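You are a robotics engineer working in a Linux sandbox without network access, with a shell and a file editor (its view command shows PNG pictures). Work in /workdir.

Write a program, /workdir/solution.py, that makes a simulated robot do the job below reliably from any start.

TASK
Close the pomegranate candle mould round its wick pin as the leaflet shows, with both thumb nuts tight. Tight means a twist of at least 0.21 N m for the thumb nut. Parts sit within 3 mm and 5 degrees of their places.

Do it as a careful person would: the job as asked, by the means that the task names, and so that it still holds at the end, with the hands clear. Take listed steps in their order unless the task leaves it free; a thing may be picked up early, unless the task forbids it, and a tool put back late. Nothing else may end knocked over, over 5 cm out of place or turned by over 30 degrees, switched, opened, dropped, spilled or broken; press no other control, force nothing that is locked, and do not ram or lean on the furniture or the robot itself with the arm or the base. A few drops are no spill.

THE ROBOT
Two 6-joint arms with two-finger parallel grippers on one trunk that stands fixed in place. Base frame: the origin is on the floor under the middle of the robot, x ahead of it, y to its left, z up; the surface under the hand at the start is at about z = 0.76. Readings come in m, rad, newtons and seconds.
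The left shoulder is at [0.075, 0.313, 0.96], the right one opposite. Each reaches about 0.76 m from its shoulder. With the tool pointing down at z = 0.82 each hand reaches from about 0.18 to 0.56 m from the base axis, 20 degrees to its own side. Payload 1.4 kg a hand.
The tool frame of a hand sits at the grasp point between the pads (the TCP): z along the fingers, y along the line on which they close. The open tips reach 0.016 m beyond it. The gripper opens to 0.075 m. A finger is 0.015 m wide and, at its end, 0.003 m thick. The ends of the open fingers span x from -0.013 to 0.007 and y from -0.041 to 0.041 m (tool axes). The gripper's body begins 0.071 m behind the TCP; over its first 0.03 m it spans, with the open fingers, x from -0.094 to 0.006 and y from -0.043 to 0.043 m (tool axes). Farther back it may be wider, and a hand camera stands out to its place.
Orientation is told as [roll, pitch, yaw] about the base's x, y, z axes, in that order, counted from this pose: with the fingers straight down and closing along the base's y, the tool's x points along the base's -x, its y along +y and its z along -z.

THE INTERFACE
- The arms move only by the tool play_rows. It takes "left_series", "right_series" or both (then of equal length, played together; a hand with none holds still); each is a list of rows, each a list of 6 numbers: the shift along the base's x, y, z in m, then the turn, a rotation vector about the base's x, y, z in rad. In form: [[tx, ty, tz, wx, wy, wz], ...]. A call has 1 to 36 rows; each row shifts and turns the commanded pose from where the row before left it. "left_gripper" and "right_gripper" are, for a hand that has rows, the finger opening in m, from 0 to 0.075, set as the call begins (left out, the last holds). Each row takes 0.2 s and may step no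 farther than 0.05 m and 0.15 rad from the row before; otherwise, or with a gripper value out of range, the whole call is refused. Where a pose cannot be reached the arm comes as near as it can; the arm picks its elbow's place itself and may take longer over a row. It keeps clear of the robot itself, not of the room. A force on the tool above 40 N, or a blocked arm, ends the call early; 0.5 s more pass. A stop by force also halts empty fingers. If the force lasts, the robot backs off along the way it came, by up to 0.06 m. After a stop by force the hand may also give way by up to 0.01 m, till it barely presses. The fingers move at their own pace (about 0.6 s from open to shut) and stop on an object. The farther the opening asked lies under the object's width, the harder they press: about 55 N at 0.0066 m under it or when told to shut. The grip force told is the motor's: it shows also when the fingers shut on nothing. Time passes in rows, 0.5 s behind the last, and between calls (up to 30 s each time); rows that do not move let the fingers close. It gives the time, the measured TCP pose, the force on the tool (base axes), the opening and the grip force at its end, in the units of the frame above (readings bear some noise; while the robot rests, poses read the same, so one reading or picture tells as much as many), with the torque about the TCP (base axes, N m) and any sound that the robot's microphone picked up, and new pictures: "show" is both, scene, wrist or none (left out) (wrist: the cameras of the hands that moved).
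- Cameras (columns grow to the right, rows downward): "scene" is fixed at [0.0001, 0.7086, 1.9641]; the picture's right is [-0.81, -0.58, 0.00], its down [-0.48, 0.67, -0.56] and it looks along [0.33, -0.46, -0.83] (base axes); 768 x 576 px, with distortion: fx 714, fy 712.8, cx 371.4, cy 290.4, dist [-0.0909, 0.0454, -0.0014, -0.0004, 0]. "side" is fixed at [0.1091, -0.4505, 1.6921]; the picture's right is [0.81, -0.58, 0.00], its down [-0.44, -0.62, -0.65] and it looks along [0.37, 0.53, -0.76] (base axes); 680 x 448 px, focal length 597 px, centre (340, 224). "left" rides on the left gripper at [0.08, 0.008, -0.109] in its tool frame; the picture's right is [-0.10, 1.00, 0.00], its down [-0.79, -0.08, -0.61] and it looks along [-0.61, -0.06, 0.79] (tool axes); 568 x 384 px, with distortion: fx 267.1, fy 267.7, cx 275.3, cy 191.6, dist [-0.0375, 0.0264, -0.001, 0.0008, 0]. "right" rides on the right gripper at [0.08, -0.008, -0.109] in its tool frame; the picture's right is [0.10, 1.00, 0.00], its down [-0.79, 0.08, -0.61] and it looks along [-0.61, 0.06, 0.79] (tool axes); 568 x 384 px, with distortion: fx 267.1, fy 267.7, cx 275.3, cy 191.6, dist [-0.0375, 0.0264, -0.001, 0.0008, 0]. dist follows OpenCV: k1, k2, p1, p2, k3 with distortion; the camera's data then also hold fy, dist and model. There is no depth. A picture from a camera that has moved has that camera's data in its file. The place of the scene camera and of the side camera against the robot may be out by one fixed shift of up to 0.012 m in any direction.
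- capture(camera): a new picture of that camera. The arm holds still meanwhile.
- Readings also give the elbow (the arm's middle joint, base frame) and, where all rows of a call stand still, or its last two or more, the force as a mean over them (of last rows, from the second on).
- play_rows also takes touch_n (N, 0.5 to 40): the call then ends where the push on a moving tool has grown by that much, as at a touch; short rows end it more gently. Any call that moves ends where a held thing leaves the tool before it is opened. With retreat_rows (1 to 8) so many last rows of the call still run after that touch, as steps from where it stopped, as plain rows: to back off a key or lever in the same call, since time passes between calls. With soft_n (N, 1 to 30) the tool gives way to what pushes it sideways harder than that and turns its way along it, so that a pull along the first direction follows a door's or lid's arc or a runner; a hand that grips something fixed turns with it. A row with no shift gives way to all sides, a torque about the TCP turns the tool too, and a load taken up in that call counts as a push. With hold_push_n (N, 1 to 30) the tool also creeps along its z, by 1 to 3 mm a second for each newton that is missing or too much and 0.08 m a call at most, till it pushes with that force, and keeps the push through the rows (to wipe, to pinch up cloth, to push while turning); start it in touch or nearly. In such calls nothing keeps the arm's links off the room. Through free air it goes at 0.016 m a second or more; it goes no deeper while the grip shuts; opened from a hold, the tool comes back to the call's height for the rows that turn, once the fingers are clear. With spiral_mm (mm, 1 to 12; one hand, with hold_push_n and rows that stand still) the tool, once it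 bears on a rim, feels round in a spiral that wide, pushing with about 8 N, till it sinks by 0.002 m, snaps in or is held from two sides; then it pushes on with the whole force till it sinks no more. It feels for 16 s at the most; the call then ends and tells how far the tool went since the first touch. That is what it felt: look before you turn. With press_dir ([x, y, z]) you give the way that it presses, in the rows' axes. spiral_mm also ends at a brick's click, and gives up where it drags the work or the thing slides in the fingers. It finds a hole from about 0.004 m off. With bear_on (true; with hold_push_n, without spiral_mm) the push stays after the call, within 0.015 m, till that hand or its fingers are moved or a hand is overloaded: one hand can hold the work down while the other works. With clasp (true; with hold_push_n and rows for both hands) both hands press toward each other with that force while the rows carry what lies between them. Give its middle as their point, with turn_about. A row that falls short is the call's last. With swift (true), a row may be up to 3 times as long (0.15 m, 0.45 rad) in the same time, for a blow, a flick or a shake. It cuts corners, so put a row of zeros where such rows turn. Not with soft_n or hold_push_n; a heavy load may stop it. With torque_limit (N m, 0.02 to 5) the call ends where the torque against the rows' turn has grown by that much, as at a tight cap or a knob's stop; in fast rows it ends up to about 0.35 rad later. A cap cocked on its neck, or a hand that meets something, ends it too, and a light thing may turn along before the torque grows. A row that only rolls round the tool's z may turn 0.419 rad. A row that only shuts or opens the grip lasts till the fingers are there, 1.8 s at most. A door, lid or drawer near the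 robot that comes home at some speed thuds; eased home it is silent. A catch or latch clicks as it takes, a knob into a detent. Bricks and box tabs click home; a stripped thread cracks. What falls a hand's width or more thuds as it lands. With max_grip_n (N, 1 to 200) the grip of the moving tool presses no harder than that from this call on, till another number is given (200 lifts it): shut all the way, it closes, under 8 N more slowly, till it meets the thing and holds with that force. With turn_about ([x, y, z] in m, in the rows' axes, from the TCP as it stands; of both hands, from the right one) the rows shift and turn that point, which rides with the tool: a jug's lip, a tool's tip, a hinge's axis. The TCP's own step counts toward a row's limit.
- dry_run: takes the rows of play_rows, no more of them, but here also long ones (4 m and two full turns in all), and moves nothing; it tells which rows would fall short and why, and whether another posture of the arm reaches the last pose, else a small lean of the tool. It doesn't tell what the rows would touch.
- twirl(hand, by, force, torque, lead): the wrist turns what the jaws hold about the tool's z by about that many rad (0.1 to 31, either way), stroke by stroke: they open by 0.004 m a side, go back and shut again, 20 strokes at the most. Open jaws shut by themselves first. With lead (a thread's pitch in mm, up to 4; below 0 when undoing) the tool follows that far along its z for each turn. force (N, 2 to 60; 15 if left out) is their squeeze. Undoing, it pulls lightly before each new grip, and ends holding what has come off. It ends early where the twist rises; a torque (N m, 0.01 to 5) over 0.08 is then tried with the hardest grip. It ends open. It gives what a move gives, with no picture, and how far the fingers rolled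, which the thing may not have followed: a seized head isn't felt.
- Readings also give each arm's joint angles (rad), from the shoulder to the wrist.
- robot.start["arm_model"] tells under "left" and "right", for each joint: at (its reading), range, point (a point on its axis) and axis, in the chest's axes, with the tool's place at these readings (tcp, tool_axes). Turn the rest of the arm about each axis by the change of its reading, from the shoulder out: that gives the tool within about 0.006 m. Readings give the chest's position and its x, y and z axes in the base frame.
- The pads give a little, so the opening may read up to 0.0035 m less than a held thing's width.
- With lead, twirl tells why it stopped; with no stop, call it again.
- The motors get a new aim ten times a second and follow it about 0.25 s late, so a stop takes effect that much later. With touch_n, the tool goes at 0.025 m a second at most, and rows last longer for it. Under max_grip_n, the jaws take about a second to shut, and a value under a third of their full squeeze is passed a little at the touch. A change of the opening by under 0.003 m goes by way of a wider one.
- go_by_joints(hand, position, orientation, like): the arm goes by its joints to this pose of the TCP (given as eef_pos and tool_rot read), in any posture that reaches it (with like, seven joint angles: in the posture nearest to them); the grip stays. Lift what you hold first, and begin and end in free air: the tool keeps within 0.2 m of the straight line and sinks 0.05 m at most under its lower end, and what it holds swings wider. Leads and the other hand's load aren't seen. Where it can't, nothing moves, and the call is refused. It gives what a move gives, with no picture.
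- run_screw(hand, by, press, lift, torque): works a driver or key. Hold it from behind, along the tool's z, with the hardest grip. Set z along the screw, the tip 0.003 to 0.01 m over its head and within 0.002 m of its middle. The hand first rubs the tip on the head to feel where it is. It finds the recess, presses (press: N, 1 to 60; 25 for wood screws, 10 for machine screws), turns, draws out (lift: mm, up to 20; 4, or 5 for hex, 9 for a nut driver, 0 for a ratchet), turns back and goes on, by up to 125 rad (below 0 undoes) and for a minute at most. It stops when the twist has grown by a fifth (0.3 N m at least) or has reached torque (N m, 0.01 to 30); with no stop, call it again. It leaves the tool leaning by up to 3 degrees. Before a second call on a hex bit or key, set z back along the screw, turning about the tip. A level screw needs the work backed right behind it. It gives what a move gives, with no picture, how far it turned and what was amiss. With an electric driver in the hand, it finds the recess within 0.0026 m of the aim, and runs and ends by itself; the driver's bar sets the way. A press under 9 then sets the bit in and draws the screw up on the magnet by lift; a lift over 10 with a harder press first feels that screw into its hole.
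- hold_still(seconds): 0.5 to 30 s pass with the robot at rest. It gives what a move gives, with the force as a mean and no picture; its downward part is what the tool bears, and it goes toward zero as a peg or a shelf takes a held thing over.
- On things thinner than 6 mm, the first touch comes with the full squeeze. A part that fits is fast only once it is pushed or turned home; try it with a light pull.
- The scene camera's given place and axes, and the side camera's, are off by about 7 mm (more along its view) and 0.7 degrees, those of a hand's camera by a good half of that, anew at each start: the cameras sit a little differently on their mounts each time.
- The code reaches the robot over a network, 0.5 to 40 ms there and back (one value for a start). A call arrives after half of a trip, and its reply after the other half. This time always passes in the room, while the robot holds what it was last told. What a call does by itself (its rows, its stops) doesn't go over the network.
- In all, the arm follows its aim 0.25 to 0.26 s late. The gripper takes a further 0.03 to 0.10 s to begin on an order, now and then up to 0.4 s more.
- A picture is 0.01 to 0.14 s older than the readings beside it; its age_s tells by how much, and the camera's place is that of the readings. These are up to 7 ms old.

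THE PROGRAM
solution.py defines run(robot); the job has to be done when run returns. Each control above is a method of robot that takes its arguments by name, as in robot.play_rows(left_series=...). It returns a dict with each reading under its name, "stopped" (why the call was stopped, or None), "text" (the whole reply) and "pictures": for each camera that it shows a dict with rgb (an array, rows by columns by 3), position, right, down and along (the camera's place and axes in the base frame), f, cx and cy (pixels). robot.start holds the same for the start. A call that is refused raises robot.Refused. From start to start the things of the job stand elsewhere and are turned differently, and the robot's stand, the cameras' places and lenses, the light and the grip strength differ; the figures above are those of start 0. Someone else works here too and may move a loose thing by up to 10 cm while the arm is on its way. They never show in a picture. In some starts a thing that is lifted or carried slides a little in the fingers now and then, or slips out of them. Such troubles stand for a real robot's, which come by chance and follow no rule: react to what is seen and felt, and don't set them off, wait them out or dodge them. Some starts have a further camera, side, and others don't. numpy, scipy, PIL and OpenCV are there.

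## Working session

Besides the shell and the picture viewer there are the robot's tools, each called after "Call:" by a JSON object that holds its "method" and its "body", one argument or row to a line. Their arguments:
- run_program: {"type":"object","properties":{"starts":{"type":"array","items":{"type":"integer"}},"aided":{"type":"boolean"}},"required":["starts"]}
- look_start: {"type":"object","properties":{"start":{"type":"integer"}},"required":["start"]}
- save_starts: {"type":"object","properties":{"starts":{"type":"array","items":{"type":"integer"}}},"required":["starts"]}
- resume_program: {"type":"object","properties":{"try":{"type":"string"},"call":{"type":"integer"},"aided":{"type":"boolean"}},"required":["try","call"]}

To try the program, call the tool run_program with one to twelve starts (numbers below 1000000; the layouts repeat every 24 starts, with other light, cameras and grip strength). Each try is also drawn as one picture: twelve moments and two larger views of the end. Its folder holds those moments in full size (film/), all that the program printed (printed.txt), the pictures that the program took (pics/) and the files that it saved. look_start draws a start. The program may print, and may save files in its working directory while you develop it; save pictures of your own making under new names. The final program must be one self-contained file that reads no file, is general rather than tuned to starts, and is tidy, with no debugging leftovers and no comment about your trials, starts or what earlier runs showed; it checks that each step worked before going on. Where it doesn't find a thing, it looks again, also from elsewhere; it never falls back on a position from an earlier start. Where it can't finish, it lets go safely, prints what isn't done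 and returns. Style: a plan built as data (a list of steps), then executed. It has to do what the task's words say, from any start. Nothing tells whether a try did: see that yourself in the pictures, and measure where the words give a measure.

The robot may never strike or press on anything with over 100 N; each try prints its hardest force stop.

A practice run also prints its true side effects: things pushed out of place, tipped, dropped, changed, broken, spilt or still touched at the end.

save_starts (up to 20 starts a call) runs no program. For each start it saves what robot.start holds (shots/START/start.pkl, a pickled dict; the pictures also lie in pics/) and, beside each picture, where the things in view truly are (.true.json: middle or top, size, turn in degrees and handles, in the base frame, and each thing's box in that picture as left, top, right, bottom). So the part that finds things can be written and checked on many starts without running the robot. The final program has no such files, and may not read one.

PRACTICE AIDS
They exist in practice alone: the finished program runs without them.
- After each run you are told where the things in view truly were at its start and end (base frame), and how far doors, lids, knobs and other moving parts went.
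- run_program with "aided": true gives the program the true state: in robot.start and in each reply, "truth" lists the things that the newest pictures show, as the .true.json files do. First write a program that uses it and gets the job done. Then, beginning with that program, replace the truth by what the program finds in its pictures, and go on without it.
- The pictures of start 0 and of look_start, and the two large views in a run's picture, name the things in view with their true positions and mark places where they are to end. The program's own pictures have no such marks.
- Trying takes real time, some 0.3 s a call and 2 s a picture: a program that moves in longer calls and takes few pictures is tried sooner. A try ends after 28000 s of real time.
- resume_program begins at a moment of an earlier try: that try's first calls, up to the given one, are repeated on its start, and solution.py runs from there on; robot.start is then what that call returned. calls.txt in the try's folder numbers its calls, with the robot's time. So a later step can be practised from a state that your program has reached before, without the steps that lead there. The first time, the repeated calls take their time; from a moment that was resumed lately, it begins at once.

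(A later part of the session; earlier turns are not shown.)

```bash
cd /workdir && cp final_v11.py solution.py && md5sum solution.py && cat src/40_arm.py
```

```text
f2781fbb30e8d2a6691a239f13917468  solution.py


# ---------------------------------------------------------------- the arms

JOINTS = [0, 1, 3, 4, 5, 6]
OPEN = 0.075
CLEAR = TABLE + 0.115  # nothing among the parts stands as high as this
STILL = np.zeros(6)
MARGINS = np.array([0.05, 0.05, 0.52] + [0.05] * 9)  # room that the joints should keep each way; a stretched elbow is unsteady
CRAMPED = 20.0  # the cost of a pose that leaves less
MOST_BEND = 2.35  # of the elbow; beyond it the hand meets the arm's own base
EASE_OUT = (0.45, 0.3, 0.17, 0.08)  # a move that ends slowly ends without overshoot
SAG = np.array([0, 2, 0.5, 7.5, 4, 0]) * DEG  # how far each joint gives, per metre of the hand's lever
WEIGHT_AT = (-0.03, 0, -0.11)
SIGHT = np.array([-0.4, 0, 0.917])  # from the camera to the middle of what the hand leaves free, in the tool's axes
MOST_ASKEW = 0.28  # of a thing from that line; beyond it the picture ends
# What the readings don't tell: joint offsets, a shift of the arm, the hand's mount, and a rest that changes with the posture.
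WANDER = spread(0.7, 0.25)
ARM_SPREAD = np.r_[np.array([1.5, 1.5, 1.5, 3, 2]) * DEG, np.array([6, 6, 15]) * MM, spread(3, (0.5, 0.5, 2)), WANDER]


class Arm:
    """One arm: its kinematics, corrected by what its camera has shown, and its moves.

    The kinematics take any number of poses or of joint readings at once.
    """

    def __init__(self, robot, side):
        self.robot, self.side = robot, side
        model = robot.start["arm_model"][side]
        chest = pose(np.array(robot.start["chest axes"]).T, robot.start["chest position"])
        points = apply(chest, np.array(model["point"])[JOINTS])
        axes = unit(np.array(model["axis"])[JOINTS] @ chest[:3, :3].T)
        self.lines = np.stack([np.c_[axes, np.zeros(6)], np.c_[points, np.ones(6)]], -1)
        self.twists = [np.vstack([np.c_[cross_matrix(axis), np.cross(point, axis)], np.zeros(4)])
                       for axis, point in zip(axes, points)]
        self.shoulder = points[0]
        self.zero = np.array(model["at"])[JOINTS]
        self.limits = np.array(model["range"])[JOINTS].T + [[0.04, 0.04, 0.1, 0.04, 0.04, 0.04], [-0.04] * 6]
        self.limits[1, 2] = MOST_BEND
        self.home = chest @ pose(Rotation.from_matrix(np.array(model["tool_axes"]).T).as_matrix(), model["tcp"])
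        self.errors = np.zeros(len(ARM_SPREAD))
        self.load = self.in_hand = self.as_grasped = self.load_match = None
        self.steady, self.doubtful, self.uses, self.droop = True, False, 0, 0.0
        self.read(robot.start)
        self.aim = self.seen_from = self.joints
        self.lens = inv(self.chain(self.joints)[0]) @ View(robot.start["pictures"][side]).camera

    def nudge(self, step):
        self.errors = self.errors + step

    def chain(self, joints):
        """The tool's pose as the robot reckons it, and how each joint moves it."""
        T, lines = np.broadcast_to(np.eye(4), joints.shape[:-1] + (4, 4)), []
        for angle, axis, twist in zip(np.moveaxis(joints - self.zero, -1, 0)[..., None, None], self.lines, self.twists):
            lines.append(T[..., :3, :] @ axis)
            T = T @ (np.eye(4) + np.sin(angle) * twist + (1 - np.cos(angle)) * (twist @ twist))
        T = T @ self.home
        axes, points = np.moveaxis(np.stack(lines, -3), -1, 0)
        return T, np.concatenate([np.cross(axes, T[..., None, :3, 3] - points), axes], -1)

    def fingers(self, joints=None, errors=None):
        """Where the fingers truly are at these readings."""
        joints = self.joints if joints is None else joints
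        errors = self.errors if errors is None else errors
        T, J = self.chain(joints)
        weight = T[..., :3, :3] @ WEIGHT_AT
        lever = J[..., 2] + J[..., 3] * weight[..., 1:2] - J[..., 4] * weight[..., :1]
        T = self.chain(joints + np.r_[errors[:5], 0] - SAG * lever)[0]
        return shift(*errors[5:8]) @ nudged(T, errors[8:14] + errors[14:])

    def bearing(self, point):
        return heading(np.asarray(point)[..., :2] - self.shoulder[:2])

    def converge(self, place, target, joints):
        for _ in range(14):
            gap = gap_between(place(joints), target)
            if np.abs(gap).max() < 2e-5:
                break
            J = self.chain(joints)[1]
            step = np.linalg.solve(J @ J.swapaxes(-1, -2) + 1e-5 * np.eye(6), J @ gap[..., None])[..., 0]
            joints = joints + step / np.maximum(2 * np.abs(step).max(-1, keepdims=True), 1)
            joints[..., 2] = np.maximum(joints[..., 2], 0.12)
        return joints, np.abs(gap).max(-1) < 1e-3

    def solve(self, target, near=None):
        """The readings at which the fingers truly have this pose, and each joint's room to its limits (below 0: out of reach)."""
        if near is None:
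            near = np.zeros(target.shape[:-2] + (6,)) + (self.zero[0], 0.7, 1.1, 1.2, np.pi / 2, 0)
            near[..., 0] += self.lines[0, 2, 0] * (self.bearing(target[..., :3, 3]) - self.bearing(self.home[:3, 3]))
            near[..., 5] = heading((inv(self.chain(near)[0]) @ target)[..., 0]) * np.sign(self.lines[5, :, 0] @ self.home[:, 2])
        joints, found = self.converge(self.fingers, target, near)
        return joints, np.where(found[..., None], np.concatenate([joints - self.limits[0], self.limits[1] - joints], -1), -1)

    def strain(self, target):
        """How awkward the pose is for the arm; infinite where it is out of reach."""
        room = self.solve(target)[1]
        cost = 0.7 * np.exp((MARGINS - np.maximum(room, 0)) / 0.12).sum(-1) + CRAMPED * (room < MARGINS).any(-1)
        return np.where(room.min(-1) > 0, cost, np.inf)

    def reach(self, target, near=None):
        joints, room = self.solve(target, near)
        if room.min() < -0.03:
            raise Setback(f"the {self.side} hand can't reach there")
        return joints

    def lacks(self, T):
        """How much higher than at this pose the hand and its load must be to pass over the parts."""
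        points, sizes = hand_body(self.opening)
        lowest = (apply(T, points)[:, 2] - sizes).min()
        if self.load:
            lowest = min(lowest, apply(T @ self.in_hand, self.load.shape.hull)[:, 2].min() - self.droop)
        return max(CLEAR - lowest, 0)

    def raised(self, T):
        return shift(z=self.lacks(T)) @ T

    def outlook(self, point, distance, swing=0.0, pitch=0.1):
        """A pose that turns the camera on the point, from as near to the swing and the pitch as the arm can."""
        options, costs = [], []
        for share, more, farther in product((1, 0.6, 0.2), np.arange(-0.6, 0.8, 0.1), (0, 0.05, 0.1, 0.15)):
            T = hand_pose((0, 0, 0), self.bearing(point) + swing * share, pitch + more)
            T = self.raised(shift(*(point - apply(T, CAMERA_AT + (distance + farther) * SIGHT))) @ T)
            if unit(apply(inv(T), point) - CAMERA_AT) @ SIGHT > np.cos(MOST_ASKEW):
                options.append(T)
                costs.append(max(3 * more, -12 * more) - 3 * share + 100 * farther)
        return options[np.argmin(self.strain(np.array(options)) + costs)]

    def lifted(self, joints):
        """The readings that hold the hand over the parts: straight above as far as the joints allow, then by the shoulder."""
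        joints = np.clip(self.solve(self.raised(self.fingers(joints)), joints)[0], *self.limits)
        while self.lacks(self.fingers(joints)) > 2 * MM and joints[1] > self.limits[0, 1]:
            joints[1] -= 0.005
        return joints

    def read(self, reply):
        side, self.reply = self.side, reply
        turned = Rotation.from_euler("xyz", reply[side + "_tool_rot"]).as_matrix()
        self.reading = pose(turned, reply[side + "_eef_pos"]) @ turn(y=np.pi)
        self.joints = self.converge(lambda q: self.chain(q)[0], self.reading, np.array(reply[side + "_joint angles"])[JOINTS])[0]
        self.opening, self.push = reply[side + "_grip_width"], reply[side + "_wrist_force"][2]

    def play(self, rows, opening=None, **options):
        """Plays the rows, and tells whether they all ran."""
        if opening is not None:
            options[self.side + "_gripper"] = float(np.clip(opening, 0, OPEN))
        for first in range(0, len(rows), 36):
            options[self.side + "_series"] = np.array(rows[first:first + 36], float).tolist()
            try:
                self.read(self.robot.play_rows(**options))
            except self.robot.Refused as why:
                self.aim = self.joints
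                raise Setback(f"a move was refused ({why})") from why
            stopped = self.reply["stopped"]
            if stopped:
                self.aim = self.joints
                self.read(self.robot.hold_still(seconds=0.5))
            if self.load and not self.holds(self.load.shape):
                thing, self.load = self.load, None
                thing.lose(self.fingers()[:3, 3])
                raise Setback(f"the {thing.name} slipped out of the fingers")
            if stopped:
                return False
        return True

    def holds(self, shape):
        return max(shape.width - 5 * MM, shape.width / 4) < self.opening < shape.width + max(3 * MM, shape.width / 6)

    def grip(self, opening):
        self.steady = False
        self.play([STILL] * 2, opening)

    def settle(self):
        """Waits till the arm has stopped swinging."""
        for _ in range(4):
            if not self.steady:
                before = self.reading
                self.play([STILL])
                self.steady = (abs(gap_between(before, self.reading)) < spread(0.6, 0.25)).all()

    def torque(self):
        """The upright part of the torque on the resting hand."""
        self.play([STILL] * 3)
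        return self.reply[self.side + "_torque"][2]

    def follow(self, path, pace=0.02, swing=0.1, trim=False, **options):
        """Through a list of joint readings, at no more than the pace (m) and the swing (rad) a row.

        With trim, which is for free air, the rows also make up for what the soft joints lag behind their aim.
        """
        if trim:
            self.settle()
        rows, before, self.steady = [], self.reading if trim else self.chain(self.aim)[0], False
        for joints in path:
            after = self.chain(joints)[0]
            gap = gap_between(before, after)
            count = int(max(norm(gap[:3]) / pace, norm(gap[3:]) / swing, abs(joints[2] - self.aim[2]) / (5 * pace))) + 1
            rows, before, self.aim = rows + [gap / count] * count, after, joints
        return self.play(rows[:-1] + [share * rows[-1] for share in EASE_OUT], **options)

    def line(self, *targets, **options):
        """Straight from pose to pose."""
        path = [self.aim]
        for target in targets:
            path.append(self.reach(target, path[-1]))
        return self.follow(path[1:], **options)

    def lower(self, target, **options):
        """Down to the pose; tells whether the hand got there without coming to rest on something."""
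        return self.line(target, **options) and self.fingers()[2, 3] < target[2, 3] + 6 * MM

    def rise(self, **options):
        self.follow([self.lifted(self.aim)], **options)

    def travel(self, target, **options):
        """Up, over the parts by the joints, and down to the pose."""
        goal = self.reach(target)
        first, last = self.lifted(self.aim), self.lifted(goal)
        way = np.linspace(first, last, int(np.abs(last - first).max() / 0.12) + 2)
        path = [self.lifted(joints) for joints in way] + [goal] if np.abs(goal - self.aim).max() > 0.02 else [goal]
        if not self.follow(path, 0.035, 0.14, **options):
            raise Setback(f"the {self.side} hand was stopped on its way")

    def look(self):
        """A picture from this hand, with the hand itself marked as hiding what is behind it."""
        self.settle()
        view = View(self.robot.capture(camera=self.side)["pictures"][self.side])
        view.camera = self.fingers() @ self.lens
        view.hidden = view.outline([apply(inv(self.lens), hull) for hull in both_fingers(FINGER, self.opening) + [PALM]], 3)
        return view

    def find_fingers(self):
        """Measures where the camera sits against the fingers, and tells whether it could."""
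        view, shape, prior = self.look(), finger_shape(self.opening), stiffness(5, 0.05)
        view.hidden[:] = False
        fits = [view.fit(shape, inv(self.lens) @ shift(*offset), prior, 12) for offset in product((-4 * MM, 0, 4 * MM), repeat=3)]
        fit = view.fit(shape, max(fits, key=lambda fit: fit.match).pose, prior, 3)
        if fit.match > SURE_MATCH:
            self.lens = inv(fit.pose)
        return fit.match > SURE_MATCH
```

```bash
cd /workdir && cat src/70_handling.py
```

```text
# ---------------------------------------------------------------- handling the parts

LOWER_SEAT, UPPER_SEAT = shift(z=PLATE_TOP * MM), shift(z=(PLATE_TOP + LOWER_TOP) * MM)
NUT_SEATS = [shift(x * MM, 0, (PLATE_TOP + LOWER_TOP + UPPER_TOP) * MM) for x in (STUD_X, -STUD_X)]
REST_SPOTS = [(0.27, -0.06), (0.28, -0.2)]  # bare table between the robot and the work
SET_DOWN = 10.0  # N, the push that tells that the table bears the load
BODY_FRONT, BODY_TOP = 0.18, 0.87  # of the robot's own base, with room to spare
LIFT = ((0, 0), (0.06, 0))  # moves that must be possible from a place: a rise and a turn each
REGRASP, MOST_RESTS, MOST_USES = 3.0, 3, 2
SLANTS = (0.12, 0.24, 0.32, 0.38, 0.43)  # a slanted hand reaches farther, but only serves to fetch a thing nearer
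# Ways to come at a thing: the hand's slant, the spare opening and a cost.
WAYS_IN = [(0, 17, 0), (0, 9, 1)] + [(side * slant, 17, 2 * REGRASP + 10 * slant) for slant in SLANTS for side in (1, -1)]
# The shut fingers, one above the other, with their tips just behind a rim: the hand's longest reach.
HOOKS = np.array([hand_pose((10 * MM, 0, -3 * MM), 0, lean * DEG) @ turn(z=roll * DEG) @ shift(z=-16 * MM)
                  for lean in range(30, 65, 5) for roll in (90, -90)])
EASY_REACH, MOST_DRAW = 0.56, 0.07  # from the shoulder, and in one go
# Where to feel for a hole, from where it should be.
SEEK = np.array([(0, 0), (2, 0), (-2, 0), (0, 2), (0, -2), (3.5, 0), (-3.5, 0), (2, 2), (-2, 2), (2, -2), (-2, -2)]) * MM


def entry_over(seat):
    """How high over its seat a part meets the studs."""
    return STUD_TOP * MM - seat[2, 3]


def slanted(grasp, slant):
    """The grasp with one finger ahead of the other, its tips still to both sides of the thing."""
    return grasp @ shift(z=12 * MM) @ turn(x=slant) @ shift(z=-12 * MM)


class Handler(Scene):
    """Chooses grasps, picks things up and sets them down."""

    def __init__(self, robot):
        super().__init__(robot)
        self.failed_picks = []

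    def crowding(self, thing, hands, opening, floor):
        """What it costs that the hand comes near the floor or other things; infinite where it would run into them."""
        points, sizes = hand_body(opening)
        aheads, heights = (hands[:, axis, :3] @ points.T + hands[:, axis, 3:] - sizes for axis in (0, 2))
        low = (np.where(sizes > 0, TABLE + 7 * MM, floor[:, None] + 1 * MM) - heights).max(1)
        gaps = np.where(low < 3 * MM, np.maximum(aheads - BODY_FRONT, heights - BODY_TOP).min(1).clip(0), 0.0)
        for other in self.things:
            if other is not thing and other.pose is not None:
                local = inv(other.pose) @ hands
                near = (norm(local[:, :3, 3], axis=1) < 0.27) & (gaps > 1 * MM)
                body = points @ local[near, :3, :3].swapaxes(1, 2) + local[near, None, :3, 3]
                for ends in other.shape.boxes:
                    gaps[near] = np.minimum(gaps[near], (norm(body - np.clip(body, *ends), axis=2) - sizes).min(1))
        return np.where(gaps > 1 * MM, 3 * np.exp(-gaps / (3 * MM)) + np.maximum(low, 0) / MM, np.inf)

    def costs(self, thing, places, grasps, moves, spare=12 * MM, slack=0.0):
        """For each arm, place and grasp: how awkward it is to hold the thing there and make the moves."""
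        hands = places[:, None] @ grasps
        lowest = (places[:, 2, :3] @ thing.shape.hull.T + places[:, 2, 3:]).min(1)
        floor = np.broadcast_to(lowest[:, None] - slack, hands.shape[:2])
        down, cost = hands[..., 2, 2] < -0.4, np.full((2, *hands.shape[:2]), np.inf)
        cost[:, down] = 2 * (1 + hands[down, 2, 2]) + self.crowding(thing, hands[down], thing.shape.width + spare, floor[down])
        for arm, table in zip(self.arms, cost):
            for rise, spin in moves:
                place, grasp = np.nonzero(np.isfinite(table))
                if len(place):
                    table[place, grasp] += arm.strain(shift(z=rise) @ places[place] @ turn(z=spin) @ grasps[grasp]) / len(moves)
        return cost

    def least_costs(self, thing, place, moves):
        """For each arm and grasp: the cost with the thing at the place, or turned so that it comes to the same."""
        return self.costs(thing, place @ thing.shape.twins, thing.shape.grasps, moves).min(1)

    def load_costs(self, arm, places, moves):
        """The costs of the places for the load as the arm holds it."""
        return self.costs(arm.load, places, inv(arm.in_hand)[None], moves, slack=4 * MM)[self.arms.index(arm), :, 0]

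    def rests(self, thing):
        """Poses on the table in which the thing can be put aside."""
        others = [other.pose[:2, 3] for other in self.things if other is not thing and other.pose is not None]
        spot = max(REST_SPOTS, key=lambda spot: min([0.15] + [norm(spot - other) for other in others]))
        return shift(*spot, TABLE) @ np.vstack([thing.shape.rests(lie, 30) for lie in thing.shape.lies + thing.shape.tips])

    def detours(self, thing, direct):
        """What it costs to go on from each rest, and what each arm and grasp cost when rests may be used."""
        table = np.array([self.least_costs(thing, rest, LIFT) for rest in self.rests(thing)])
        to_go = direct
        for _ in range(MOST_RESTS):
            onward = (table + to_go).min((1, 2)) + REGRASP
            to_go = np.minimum(direct, (table + onward[:, None, None]).min(0))
        return onward, to_go

    def choose_grasp(self, thing, direct):
        """The arm, the grasp, the slant and the opening that begin the easiest way to the goal; None if there is no way."""
        shape, places = thing.shape, thing.pose @ thing.shape.twins
        picks = np.array([self.costs(thing, places, slanted(shape.grasps, slant), LIFT, spare * MM) + cost
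                          for slant, spare, cost in WAYS_IN])
        picks += 20 * norm(shape.grasps[:, :2, 3], axis=1)
        hands = places[:, None] @ shape.grasps
        for failed in self.failed_picks:
            gaps = gap_between(failed, hands)
            picks += 2 * REGRASP * np.exp(-(norm(gaps[..., :3], axis=2) / 0.03) ** 2 - (norm(gaps[..., 3:], axis=2) / 0.5) ** 2)
        total = picks + direct[:, None]
        if total.min() > picks.min() + REGRASP + 1:
            total = picks + self.detours(thing, direct)[1][:, None]
        if np.isinf(total.min()):
            return None
        way, arm, twin, grasp = np.unravel_index(total.argmin(), total.shape)
        slant, spare, _ = WAYS_IN[way]
        return self.arms[arm], shape.twins[twin] @ shape.grasps[grasp], slant, shape.width + spare * MM

    def close_in(self, arm, hand, watched, opening, heights):
        """Brings the open hand down in stages, with a look before each; hand gives its pose so high over the goal."""
        self.make_room_for(arm)
        self.belief.loosen(watched[0], spread(2, (0, 0, 1)) if watched[0] is self.plate else spread(2, 1))
        arm.travel(hand(heights[0]), opening=opening)
        misses = 0
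        for height in heights[1:]:
            misses = 0 if self.observe(arm, *watched) else misses + 1
            if misses > (height < 0.01 and len(watched) > 1):
                watched[0].lose(hand(0)[:3, 3])
                raise Setback(f"the {watched[0].name} isn't where it was")
            if not arm.lower(hand(height), trim=True, pace=0.008):
                raise Setback("the hand met something on its way down")

    def pick(self, thing, arm, grasp, slant, opening):
        """Closes in on the thing, grips it and lifts it."""
        def hand(height):
            return shift(z=height) @ thing.pose @ slanted(grasp, slant)
        self.failed_picks.append(hand(0))
        self.close_in(arm, hand, [thing.base, thing] if thing.base else [thing], opening, (0.065, 0.04, 0.02, 0.007))
        if thing.shape is NUT and any(self.on_stud(thing, seat) for seat in NUT_SEATS):
            raise Setback("the thumb nut is on a stud already")
        lying = thing is self.pin and abs(thing.pose[2, 2]) < 0.7
        arm.line(hand(-0.005 if lying else 0), trim=True, pace=0.004)
        arm.grip(0)
        if not arm.holds(thing.shape):
            thing.lose(thing.pose[:3, 3])
            raise Setback(f"the fingers missed the {thing.name}")
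        self.failed_picks.pop()
        x, _, z = (0, 0, 0) if lying and thing.base is None else (inv(arm.fingers()) @ hand(0))[:3, 3]
        blind = lying and PIN.middle(inv(grasp))[0] < 0 and abs(thing.pose[2, 2]) > 0.06  # askew, and hidden by the fingers
        arm.load, arm.load_match, arm.doubtful, arm.uses, start = thing, SURE_MATCH, bool(slant or blind), 0, hand(0)
        arm.in_hand = arm.as_grasped = shift(x, 0, z) @ inv(grasp)
        arm.droop = 0.01 + 0.12 * abs(slant)
        thing.base, thing.place = None, arm.fingers() @ arm.in_hand
        arm.line(shift(z=0.025) @ start, pace=0.005)
        arm.rise(pace=0.012)
        self.look(arm)

    def draw_near(self, thing):
        """Draws a thing that lies too far off for any grasp toward the arm, with the fingertips."""
        def ledge(back=0.0):
            hull = apply(thing.pose, thing.shape.hull)
            return shift(*hull[:, :2].mean(0), hull[:, 2].max()) @ turn(z=arm.bearing(point)) @ shift(thing.shape.ledge - back)
        point = thing.shape.middle(thing.pose)
        arm = min(self.arms, key=lambda arm: norm(point - arm.shoulder))
        far, costs = norm((point - arm.shoulder)[:2]) - EASY_REACH, np.array([np.inf])
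        if far > 0 and thing.shape.ledge:
            hands = ledge() @ HOOKS
            costs = self.crowding(thing, hands, 0, np.full(len(hands), TABLE)) + arm.strain(hands) + 2 * hands[:, 2, 2]
        if np.isinf(costs.min()):
            thing.lose(point)
            raise Setback(f"no grasp brings the {thing.name} to its place")
        hook = HOOKS[costs.argmin()]
        self.close_in(arm, lambda height: shift(z=height) @ ledge() @ hook, [thing], 0, (0.065, 0.04, 0.02, 0.007))
        arm.line(ledge() @ hook, trim=True, pace=0.004)
        way = [shift(z=-4 * MM) @ ledge(back) @ hook for back in np.linspace(0.01, 0.01 + min(far, MOST_DRAW), 6)]
        thing.lose(way[-1][:3, 3])
        arm.line(*way, pace=0.004)
        arm.rise(pace=0.012)

    def release(self, arm, place=None, doubt=None):
        """Eases off, opens the fingers and lifts them. The load is now at that place on the plate, or has to be looked for."""
        arm.follow([arm.joints])
        thing, arm.load = arm.load, None
        if place is None:
            thing.lose(arm.fingers()[:3, 3])
        else:
            self.belief.put(thing, place, doubt, self.plate)
        arm.grip(thing.shape.width + 12 * MM)
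        arm.rise(pace=0.012)

    def put_aside(self, arm, onward=0.0):
        """Sets the load down on the table, in the rest that is easiest now and from there on; if none suits, just as it hangs."""
        thing = arm.load
        places = self.rests(thing)[:, None] @ thing.shape.twins
        costs = self.load_costs(arm, places.reshape(-1, 4, 4), LIFT).reshape(places.shape[:2])
        costs += np.minimum(onward, 100).reshape(-1, 1)
        hand = places[np.unravel_index(costs.argmin(), costs.shape)] @ inv(arm.in_hand)
        if np.isinf(costs.min()):
            hand = hand_pose(hand[:3, 3], arm.bearing(hand[:3, 3]), 0.1)
            lowest = np.vstack([apply(arm.in_hand, thing.shape.hull), FINGER])
            hand = shift(z=TABLE - apply(hand, lowest)[:, 2].min()) @ hand
        self.make_room_for(arm)
        arm.travel(shift(z=0.04) @ hand)
        arm.lower(shift(z=0.027) @ hand, pace=0.005)
        free = arm.push
        for height in np.arange(0.024, -0.012, -0.003):
            if not arm.lower(shift(z=height) @ hand, pace=0.005) or arm.push > free + SET_DOWN:
                break
        self.release(arm)

    def holder_of(self, thing):
        return next((arm for arm in self.arms if arm.load is thing), None)

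    def lies_at(self, thing, seat, height):
        """Whether the thing is already at the seat, or up to so high over it; it then counts as part of the mould."""
        self.find(self.plate, thing)
        if thing.base is self.holder or self.holder_of(thing):
            return False
        place = inv(self.plate.pose) @ thing.pose
        gaps = np.array([step_between(seat @ twin, place) for twin in thing.shape.twins])
        there = (abs(gaps - (0, 0, height / 2, 0, 0, 0)) < spread((8, 8, 4 + height / 2 / MM), 8)).all(1).any()
        if there and thing.base is None:
            self.belief.put(thing, place, spread(2, 2), self.plate)
        return there

    def on_stud(self, nut, seat):
        return self.lies_at(nut, seat, entry_over(seat) + 6 * MM)

    def fetch(self, thing, seat, moves):
        """Ends with the thing in a hand that can bring it to the seat; gives that arm, and the seat turned to suit it."""
        for _ in range(2 * MOST_RESTS):
            self.find(self.plate, thing)
            goal = self.plate.pose @ seat
            direct = self.least_costs(thing, goal, moves)
            if not self.holder_of(thing):
                choice = self.choose_grasp(thing, direct)
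                if not choice:
                    self.draw_near(thing)
                    continue
                self.pick(thing, *choice)
            arm = self.holder_of(thing)
            costs = self.load_costs(arm, goal @ thing.shape.twins, moves)
            arm.uses += 1
            if np.isfinite(costs.min()) and arm.uses <= MOST_USES and not arm.doubtful:
                return arm, seat @ thing.shape.twins[costs.argmin()]
            self.put_aside(arm, self.detours(thing, direct)[0])
        raise Setback(f"no grasp brings the {thing.name} to its place")

    def holding_at(self, arm, seat, height, aside=(0, 0)):
        """The hand's pose that has its load so high over the seat."""
        return shift(*aside, height) @ self.plate.pose @ seat @ inv(arm.in_hand)

    def height_over(self, arm, seat):
        return arm.fingers()[2, 3] - self.holding_at(arm, seat, 0)[2, 3]

    def hover(self, arm, seat, entry):
        """Brings the load over the seat, with a look at the mould past it on the way."""
        self.make_room_for(arm)
        over = arm.raised(self.holding_at(arm, seat, 0))
        near = [over @ shift(y=side) for side in (0.06, -0.06)]
        far = [arm.outlook(self.plate.pose[:3, 3] + (0, side, 0.05), 0.22) for side in (0.09, -0.09)]
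        for beside in sorted(near, key=arm.strain) + sorted(far, key=arm.strain):
            arm.travel(arm.fingers(np.clip(arm.solve(beside)[0], *arm.limits)))
            if self.observe(arm, *self.mould()):
                break
        else:
            self.plate.lose(self.plate.pose[:3, 3])
            raise Setback("the mould isn't where it was")
        arm.travel(self.holding_at(arm, seat, entry + 0.035))
        arm.line(self.holding_at(arm, seat, entry + 0.018), trim=True, pace=0.006)

    def touch_down(self, arm, seat, entry, aside, depth):
        """A last look, then down on the seat's entry, and on so much deeper if nothing is in the way."""
        self.observe(arm, *self.mould())
        aside = rot((0, 0, heading(arm.fingers()[:3, 1]) - np.pi / 2))[:2, :2] @ aside
        for height in (0.009, 0.003):
            arm.line(self.holding_at(arm, seat, entry + height, aside), trim=True, pace=0.003)
        arm.line(self.holding_at(arm, seat, entry - depth, aside), pace=0.002)
        return aside

    def insert(self, arm, seat, entry):
        """Finds the way into the seat, which begins so high over it, and lowers the load all the way."""
        self.hover(arm, seat, entry)
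        for offset in SEEK:
            self.touch_down(arm, seat, entry, offset, 0.009)
            if self.height_over(arm, seat) < entry - 0.004:
                for depth in (0.002, 0.005, 0.009):
                    arm.line(self.holding_at(arm, seat, -depth), pace=0.006)
                    if self.height_over(arm, seat) < max(depth / 2, 0.0015):
                        return
            arm.line(self.holding_at(arm, seat, entry + 0.022), pace=0.008)
        raise Setback(f"the {arm.load.name} doesn't go into its place")

    def get_clear(self):
        """Lifts the hands above the parts; one without a load opens first."""
        for arm in self.arms:
            if arm.lacks(arm.fingers()) > 0.01:
                if not arm.load:
                    arm.grip(arm.opening + 12 * MM)
                arm.rise(pace=0.012)

    def withdraw(self):
        for arm in self.arms:
            try:
                if arm.load:
                    self.put_aside(arm)
            finally:
                if arm.load:
                    self.release(arm)
        self.park()
```

```bash
cd /workdir && cat src/80_job.py; cat mk.sh build.sh; ls
```

```text
# ---------------------------------------------------------------- the job

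Step = namedtuple("Step", "what action details", defaults=[()])
TRIES = 8
MOST_OFF, MOST_TILT = np.array([5, 5, 3.5]) * MM, 4.0 * DEG  # for the cameras; a part on its studs has less play
ON_STUDS, LET_GO = spread(0.5, (0.3, 0.3, 0.7)), spread((0.5, 0.5, 2.5), 1.5)
SNUG, ENOUGH, TIGHT = 0.2, 0.3, 0.38  # N m; the task asks for 0.21
HELD_BACK = 3.5  # N, a pull that the joints' friction doesn't account for
LEAD, FIRST_TURN = 1.25 * MM, 1.2
MOST_LEANS = np.array([2.7, 2.7, 2.7, 3.0, 3.3, 3.3]) * DEG  # of the pin, as the pushes go on; the task allows 5
PAST_UPRIGHT, PAD_GAP = 1.2 * DEG, 6.5 * MM
PIN_TOP_GRASPS = grasps([(0, 0, 78)], LEANS, 8, [yaw + side for side in (0, np.pi) for yaw in (0, 0.3, -0.3)]) @ shift(x=2 * MM)


class Job(Handler):
    """The leaflet's steps. Each checks its own result, and raises a setback if that isn't right."""

    def check(self, thing, seat):
        """Two views have to show the thing at its seat."""
        if not self.confirm(thing):
            raise Setback(f"the {thing.name} isn't where it was put")
        if (abs(thing.place[:3, 3] - seat[:3, 3]) > MOST_OFF).any() or tilt(thing.place) > MOST_TILT:
            raise Setback(f"the {thing.name} isn't all the way in its place")
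        self.belief.put(thing, seat, ON_STUDS, self.plate)

    def seat_half(self, half, seat):
        entry = entry_over(seat)
        if not self.lies_at(half, seat, 0):
            arm, turned = self.fetch(half, seat, ((0, 0), (entry + 0.03, 0)))
            self.insert(arm, turned, entry)
            self.release(arm, turned, LET_GO)
        self.check(half, seat)

    def set_pin(self):
        seat = self.pin_seat()
        if not self.lies_at(self.pin, seat, 0):
            arm, turned = self.fetch(self.pin, seat, ((0, 0), (PIN_DEPTH + 0.04, 0)))
            self.insert(arm, turned, PIN_DEPTH)
            self.release(arm, seat, PIN_PLAY)
        self.right_pin()

    def right_pin(self):
        """The pin is loose in its hole. While it leans too far, a pad eases it a little past upright."""
        def hand(height, stage=0):
            return shift(z=height) @ self.plate.pose @ stages[stage] @ PIN_TOP_GRASPS[grasp]
        self.find(self.plate)
        beyond, back = 2.3 * MM, None
        for most in MOST_LEANS:
            if not self.pin_stands(self.plate, self.pin_seat()):
                raise Setback("the wick pin isn't in the mould")
            if tilt(self.pin.place) < most:
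                print(f"The wick pin stands within {tilt(self.pin.place) / DEG:.1f} degrees of upright.")
                return
            lean = self.pin.place[:2, 2]
            if back is not None:
                beyond = np.clip(beyond + 0.04 * (PAST_UPRIGHT - lean @ back), 1 * MM, 6 * MM)
            back = -unit(lean)
            along = shift(*self.pin_seat()[:3, 3]) @ turn(z=heading(lean) - np.pi / 2)
            stages = np.array([along @ shift(y=y) for y in (norm(lean) * 0.075, -beyond - PAD_GAP, -beyond)])
            costs = self.costs(self.pin, self.plate.pose @ stages, PIN_TOP_GRASPS, LIFT, 2 * PAD_GAP).sum(1)
            costs += 8 * abs(PIN_TOP_GRASPS[:, 0, 1])
            index, grasp = np.unravel_index(costs.argmin(), costs.shape)
            arm = self.arms[index]
            self.close_in(arm, hand, self.mould(), PIN.width + 2 * PAD_GAP, (0.045, 0.025, 0.007))
            arm.line(hand(0), trim=True, pace=0.004)
            arm.line(hand(0, 1), trim=True, pace=0.001)
            arm.line(hand(0, 2), pace=0.003)
            arm.rise(pace=0.012)
        raise Setback("the wick pin keeps leaning")

    def nut_for(self, seat):
        """The nut that is on this stud, or else a loose one, the one in hand first."""
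        def rank(nut):
            studs = [stud for stud in NUT_SEATS if self.on_stud(nut, stud)]
            return (0 if studs[0] is seat else 3) if studs else 1 if self.holder_of(nut) else 2
        return min(self.nuts, key=rank)

    def start_nut(self, seat):
        """Sets a nut on the stud and starts its thread."""
        nut, entry = self.nut_for(seat), entry_over(seat)
        if self.on_stud(nut, seat):
            return
        moves = (entry, 0), (entry + 0.03, 0), (entry, -FIRST_TURN / 2), (entry, -FIRST_TURN)
        self.thread(*self.fetch(nut, seat, moves))
        if not (self.confirm(nut, 1) and self.on_stud(nut, seat)):
            raise Setback("the thumb nut didn't stay on its stud")

    def thread(self, arm, seat):
        """Feels for the stud till the thread catches. A nut that may have caught is never lifted: the mould would come along."""
        entry = entry_over(seat)
        self.hover(arm, seat, entry)
        for offset in SEEK[:5]:
            aside, caught = self.touch_down(arm, seat, entry, offset, 0.005), True
            try:
                caught = self.catches_thread(arm, seat, aside)
            finally:
                if caught and arm.load:
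                    self.release(arm, shift(z=entry) @ seat, LET_GO)
            if caught:
                return
            arm.line(self.holding_at(arm, seat, entry + 0.02), pace=0.005)
        arm.doubtful = True
        raise Setback("the thumb nut doesn't catch its thread")

    def catches_thread(self, arm, seat, aside):
        """Turns the nut on its stud, pressing lightly; if it doesn't hold then, turns it back."""
        turned, entry = [seat @ turn(z=-angle) for angle in np.linspace(0, FIRST_TURN, 9)], entry_over(seat)
        arm.line(*(self.holding_at(arm, step, entry - 0.005, aside) for step in turned), torque_limit=SNUG)
        if self.resists_pull(arm):
            return True
        arm.line(*(self.holding_at(arm, step, entry + 0.003, aside) for step in turned[::-1]))
        return False

    @staticmethod
    def resists_pull(arm):
        """Eases off the push, then pulls a little: a nut that has caught its thread holds the hand back."""
        pressed, heights, held = arm.fingers(arm.aim), [arm.fingers()[2, 3]], False
        for rise in (0.008, 0.012, 0.016):
            arm.line(shift(z=rise) @ pressed, pace=0.002)
            arm.play([STILL] * 3)
            heights.append(arm.fingers()[2, 3])
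            held = heights[-1] - heights[1] < 0.6 * (rise - 0.008) and heights[-1] - heights[0] < 0.5 * rise
            if held and arm.push < -HELD_BACK:
                break
        arm.line(shift(z=0.005) @ pressed, pace=0.003)
        return held

    def choose_stroke(self, nut, seat):
        """The arm that can turn the nut farthest in one go, and its poses on the plate during that stroke."""
        costs = self.costs(nut, self.plate.pose @ seat @ NUT.twins, NUT.grasps, ((0, 0), (0.04, 0)))
        costs[costs > CRAMPED / 2] = np.inf
        for length in (15, 13, 11, 9, 7, 5):
            total = sum(np.roll(costs, back, 1) for back in range(length))
            if np.isfinite(total.min()):
                arm, first, grasp = np.unravel_index(total.argmin(), total.shape)
                return self.arms[arm], seat @ NUT.twins[first - np.arange(length)] @ NUT.grasps[grasp]
        raise Setback("neither hand can turn the thumb nut")

    def tighten(self, seat):
        """Runs the nut down stroke by stroke till it is snug, and then gives it the full twist."""
        def hands(over):
            return shift(z=height + over) @ self.plate.pose @ stroke
        self.start_nut(seat)
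        nut = self.nut_for(seat)
        arm, stroke = self.choose_stroke(nut, seat)
        angle = norm(step_between(stroke[0], stroke[1])[3:]) * (len(stroke) - 1)
        height, opening = np.clip(nut.place[2, 3] - seat[2, 3], 0, entry_over(seat)), NUT.width + 10 * MM
        self.close_in(arm, lambda over: hands(over)[0], [*self.mould(), nut], opening, (0.04, 0.02, 0.008))
        snug, torque = height < 1.5 * MM, 0.0
        for _ in range(int(8 * 2 * np.pi / angle)):
            arm.line(hands(0)[0], trim=True)
            if snug:
                snug, torque = False, self.twist(arm, nut, hands(0))
            else:
                self.grip_nut(arm, nut)
                snug = not arm.line(*hands(0)[1:], torque_limit=SNUG, swing=0.14)
                height = max(height - LEAD * angle / (2 * np.pi), 0)
            arm.grip(opening)
            if torque > ENOUGH:
                break
            here = np.argmin([norm(gap_between(arm.fingers(), hand)[3:]) for hand in hands(0)])
            arm.line(*hands(0)[here::-1], swing=0.14)
        arm.rise(pace=0.012)
        self.belief.put(nut, seat, spread((0.5, 0.5, 4), 1.5), self.plate)
        self.check(nut, seat)
        if torque <= ENOUGH:
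            raise Setback("the thumb nut doesn't get tight")
        print(f"The thumb nut holds against {torque:.2f} N m.")

    @staticmethod
    def grip_nut(arm, nut):
        arm.grip(0)
        if not arm.holds(NUT):
            nut.lose(arm.fingers()[:3, 3])
            raise Setback("the fingers missed the thumb nut")

    def twist(self, arm, nut, hands):
        """Turns in short steps till the nut is tight, and gives the most torque beyond what the empty hand shows."""
        arm.line(hands[1])
        free, most = arm.torque(), 0.0
        self.grip_nut(arm, nut)
        for step in [nudged(a, share * step_between(a, b)) for a, b in zip(hands[1:5], hands[2:]) for share in (1 / 3, 2 / 3, 1)]:
            arm.line(step)
            most = max(most, arm.torque() - free)
            if most > TIGHT:
                break
        return most


def make_plan(job):
    first, second = zip(NUT_SEATS)
    return [
        Step("measure the left hand", job.measure_hand, (job.left,)),
        Step("measure the right hand", job.measure_hand, (job.right,)),
        Step("get the left arm's bearings", job.calibrate, (job.left,)),
        Step("get the right arm's bearings", job.calibrate, (job.right,)),
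        Step("find the parts", job.find, (job.lower, job.pin, job.upper, *job.nuts)),
        Step("put the lower half over the studs", job.seat_half, (job.lower, LOWER_SEAT)),
        Step("stand the wick pin in the lower half", job.set_pin),
        Step("close the mould with the upper half", job.seat_half, (job.upper, UPPER_SEAT)),
        Step("start the first thumb nut", job.start_nut, first),
        Step("start the second thumb nut", job.start_nut, second),
        Step("tighten the first thumb nut", job.tighten, first),
        Step("tighten the second thumb nut", job.tighten, second),
        Step("make sure that the first thumb nut is still tight", job.tighten, first),
        Step("leave the wick pin upright", job.right_pin),
    ]


def carry_out(job, step):
    for _ in range(TRIES):
        try:
            job.get_clear()
            step.action(*step.details)
            return True
        except Setback as why:
            print(f"To {step.what}: {why}.")
    return False


def run(robot):
    job = Job(robot)
    plan = make_plan(job)
    try:
        while plan and carry_out(job, plan[0]):
            plan.pop(0)
    finally:
        last = Step("take the hands away", job.withdraw)
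        undone = "; ".join(step.what for step in plan + ([] if carry_out(job, last) else [last]))
        print(f"Not done: {undone}." if undone else "The mould is closed and both thumb nuts are tight.")
#!/bin/bash
cd /workdir; sh build.sh; cat lib.py devfoot.py $1 > solution.py; python3 -c "import ast;ast.parse(open('solution.py').read())"
#!/bin/bash
cd /workdir; cat src/[0-9]*.py > lib.py
a1.py
build.sh
c6.pkl
c6.py
c7.py
c8.py
c9.py
cal.py
cal2.py
cal3.py
cal4.py
cal5.py
col.py
d1.py
d2.py
d3.py
data.py
dev.py
devfoot.py
e1.py
e2.py
ed.py
ed1.py
ed10.py
ed11.py
ed12.py
ed13.py
ed14.py
ed15.py
ed16.py
ed2.py
ed3.py
ed4.py
ed5.py
ed6.py
ed7.py
ed8.py
ed9.py
ex1.py
ex_base.py
f1.py
f2.py
final_v10.py
final_v11.py
final_v9.py
fing.py
fing2.py
fits.pkl
g1.py
g2.py
geo.py
h1.py
h2.py
h3.py
kin.py
lib.py
mk.sh
mo.py
mont.py
mp.py
mv.py
n1.py
n2.py
n3.py
n4.py
off.py
p1.py
p2.py
p3.py
p4.py
p5.py
p6.py
p7.py
p8.pkl
p8.py
p8r.pkl
p9.py
pics
q1.py
q2.py
r1.py
r2.py
r3.py
runs
s1.py
s2.py
s3.py
s4.py
shots
solution.py
src
src_old
src_v1
src_v10
src_v11
src_v2
src_v4
src_v5
src_v6
src_v7
src_v8
src_v9
start0
t1.py
t2.py
t3.py
t4.py
t5.py
t6.py
t6.txt
t7.py
t8.py
tab.py
u1.py
v
w1.py
w2.py
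x1.py
x2.py
x3.py
x4.py
x5.py
x6.py
x7.py
xb.py
xbowl.py
xdrop.py
xdropn.py
xpin.py
xrake.py
xshort.py
xstop.py
```

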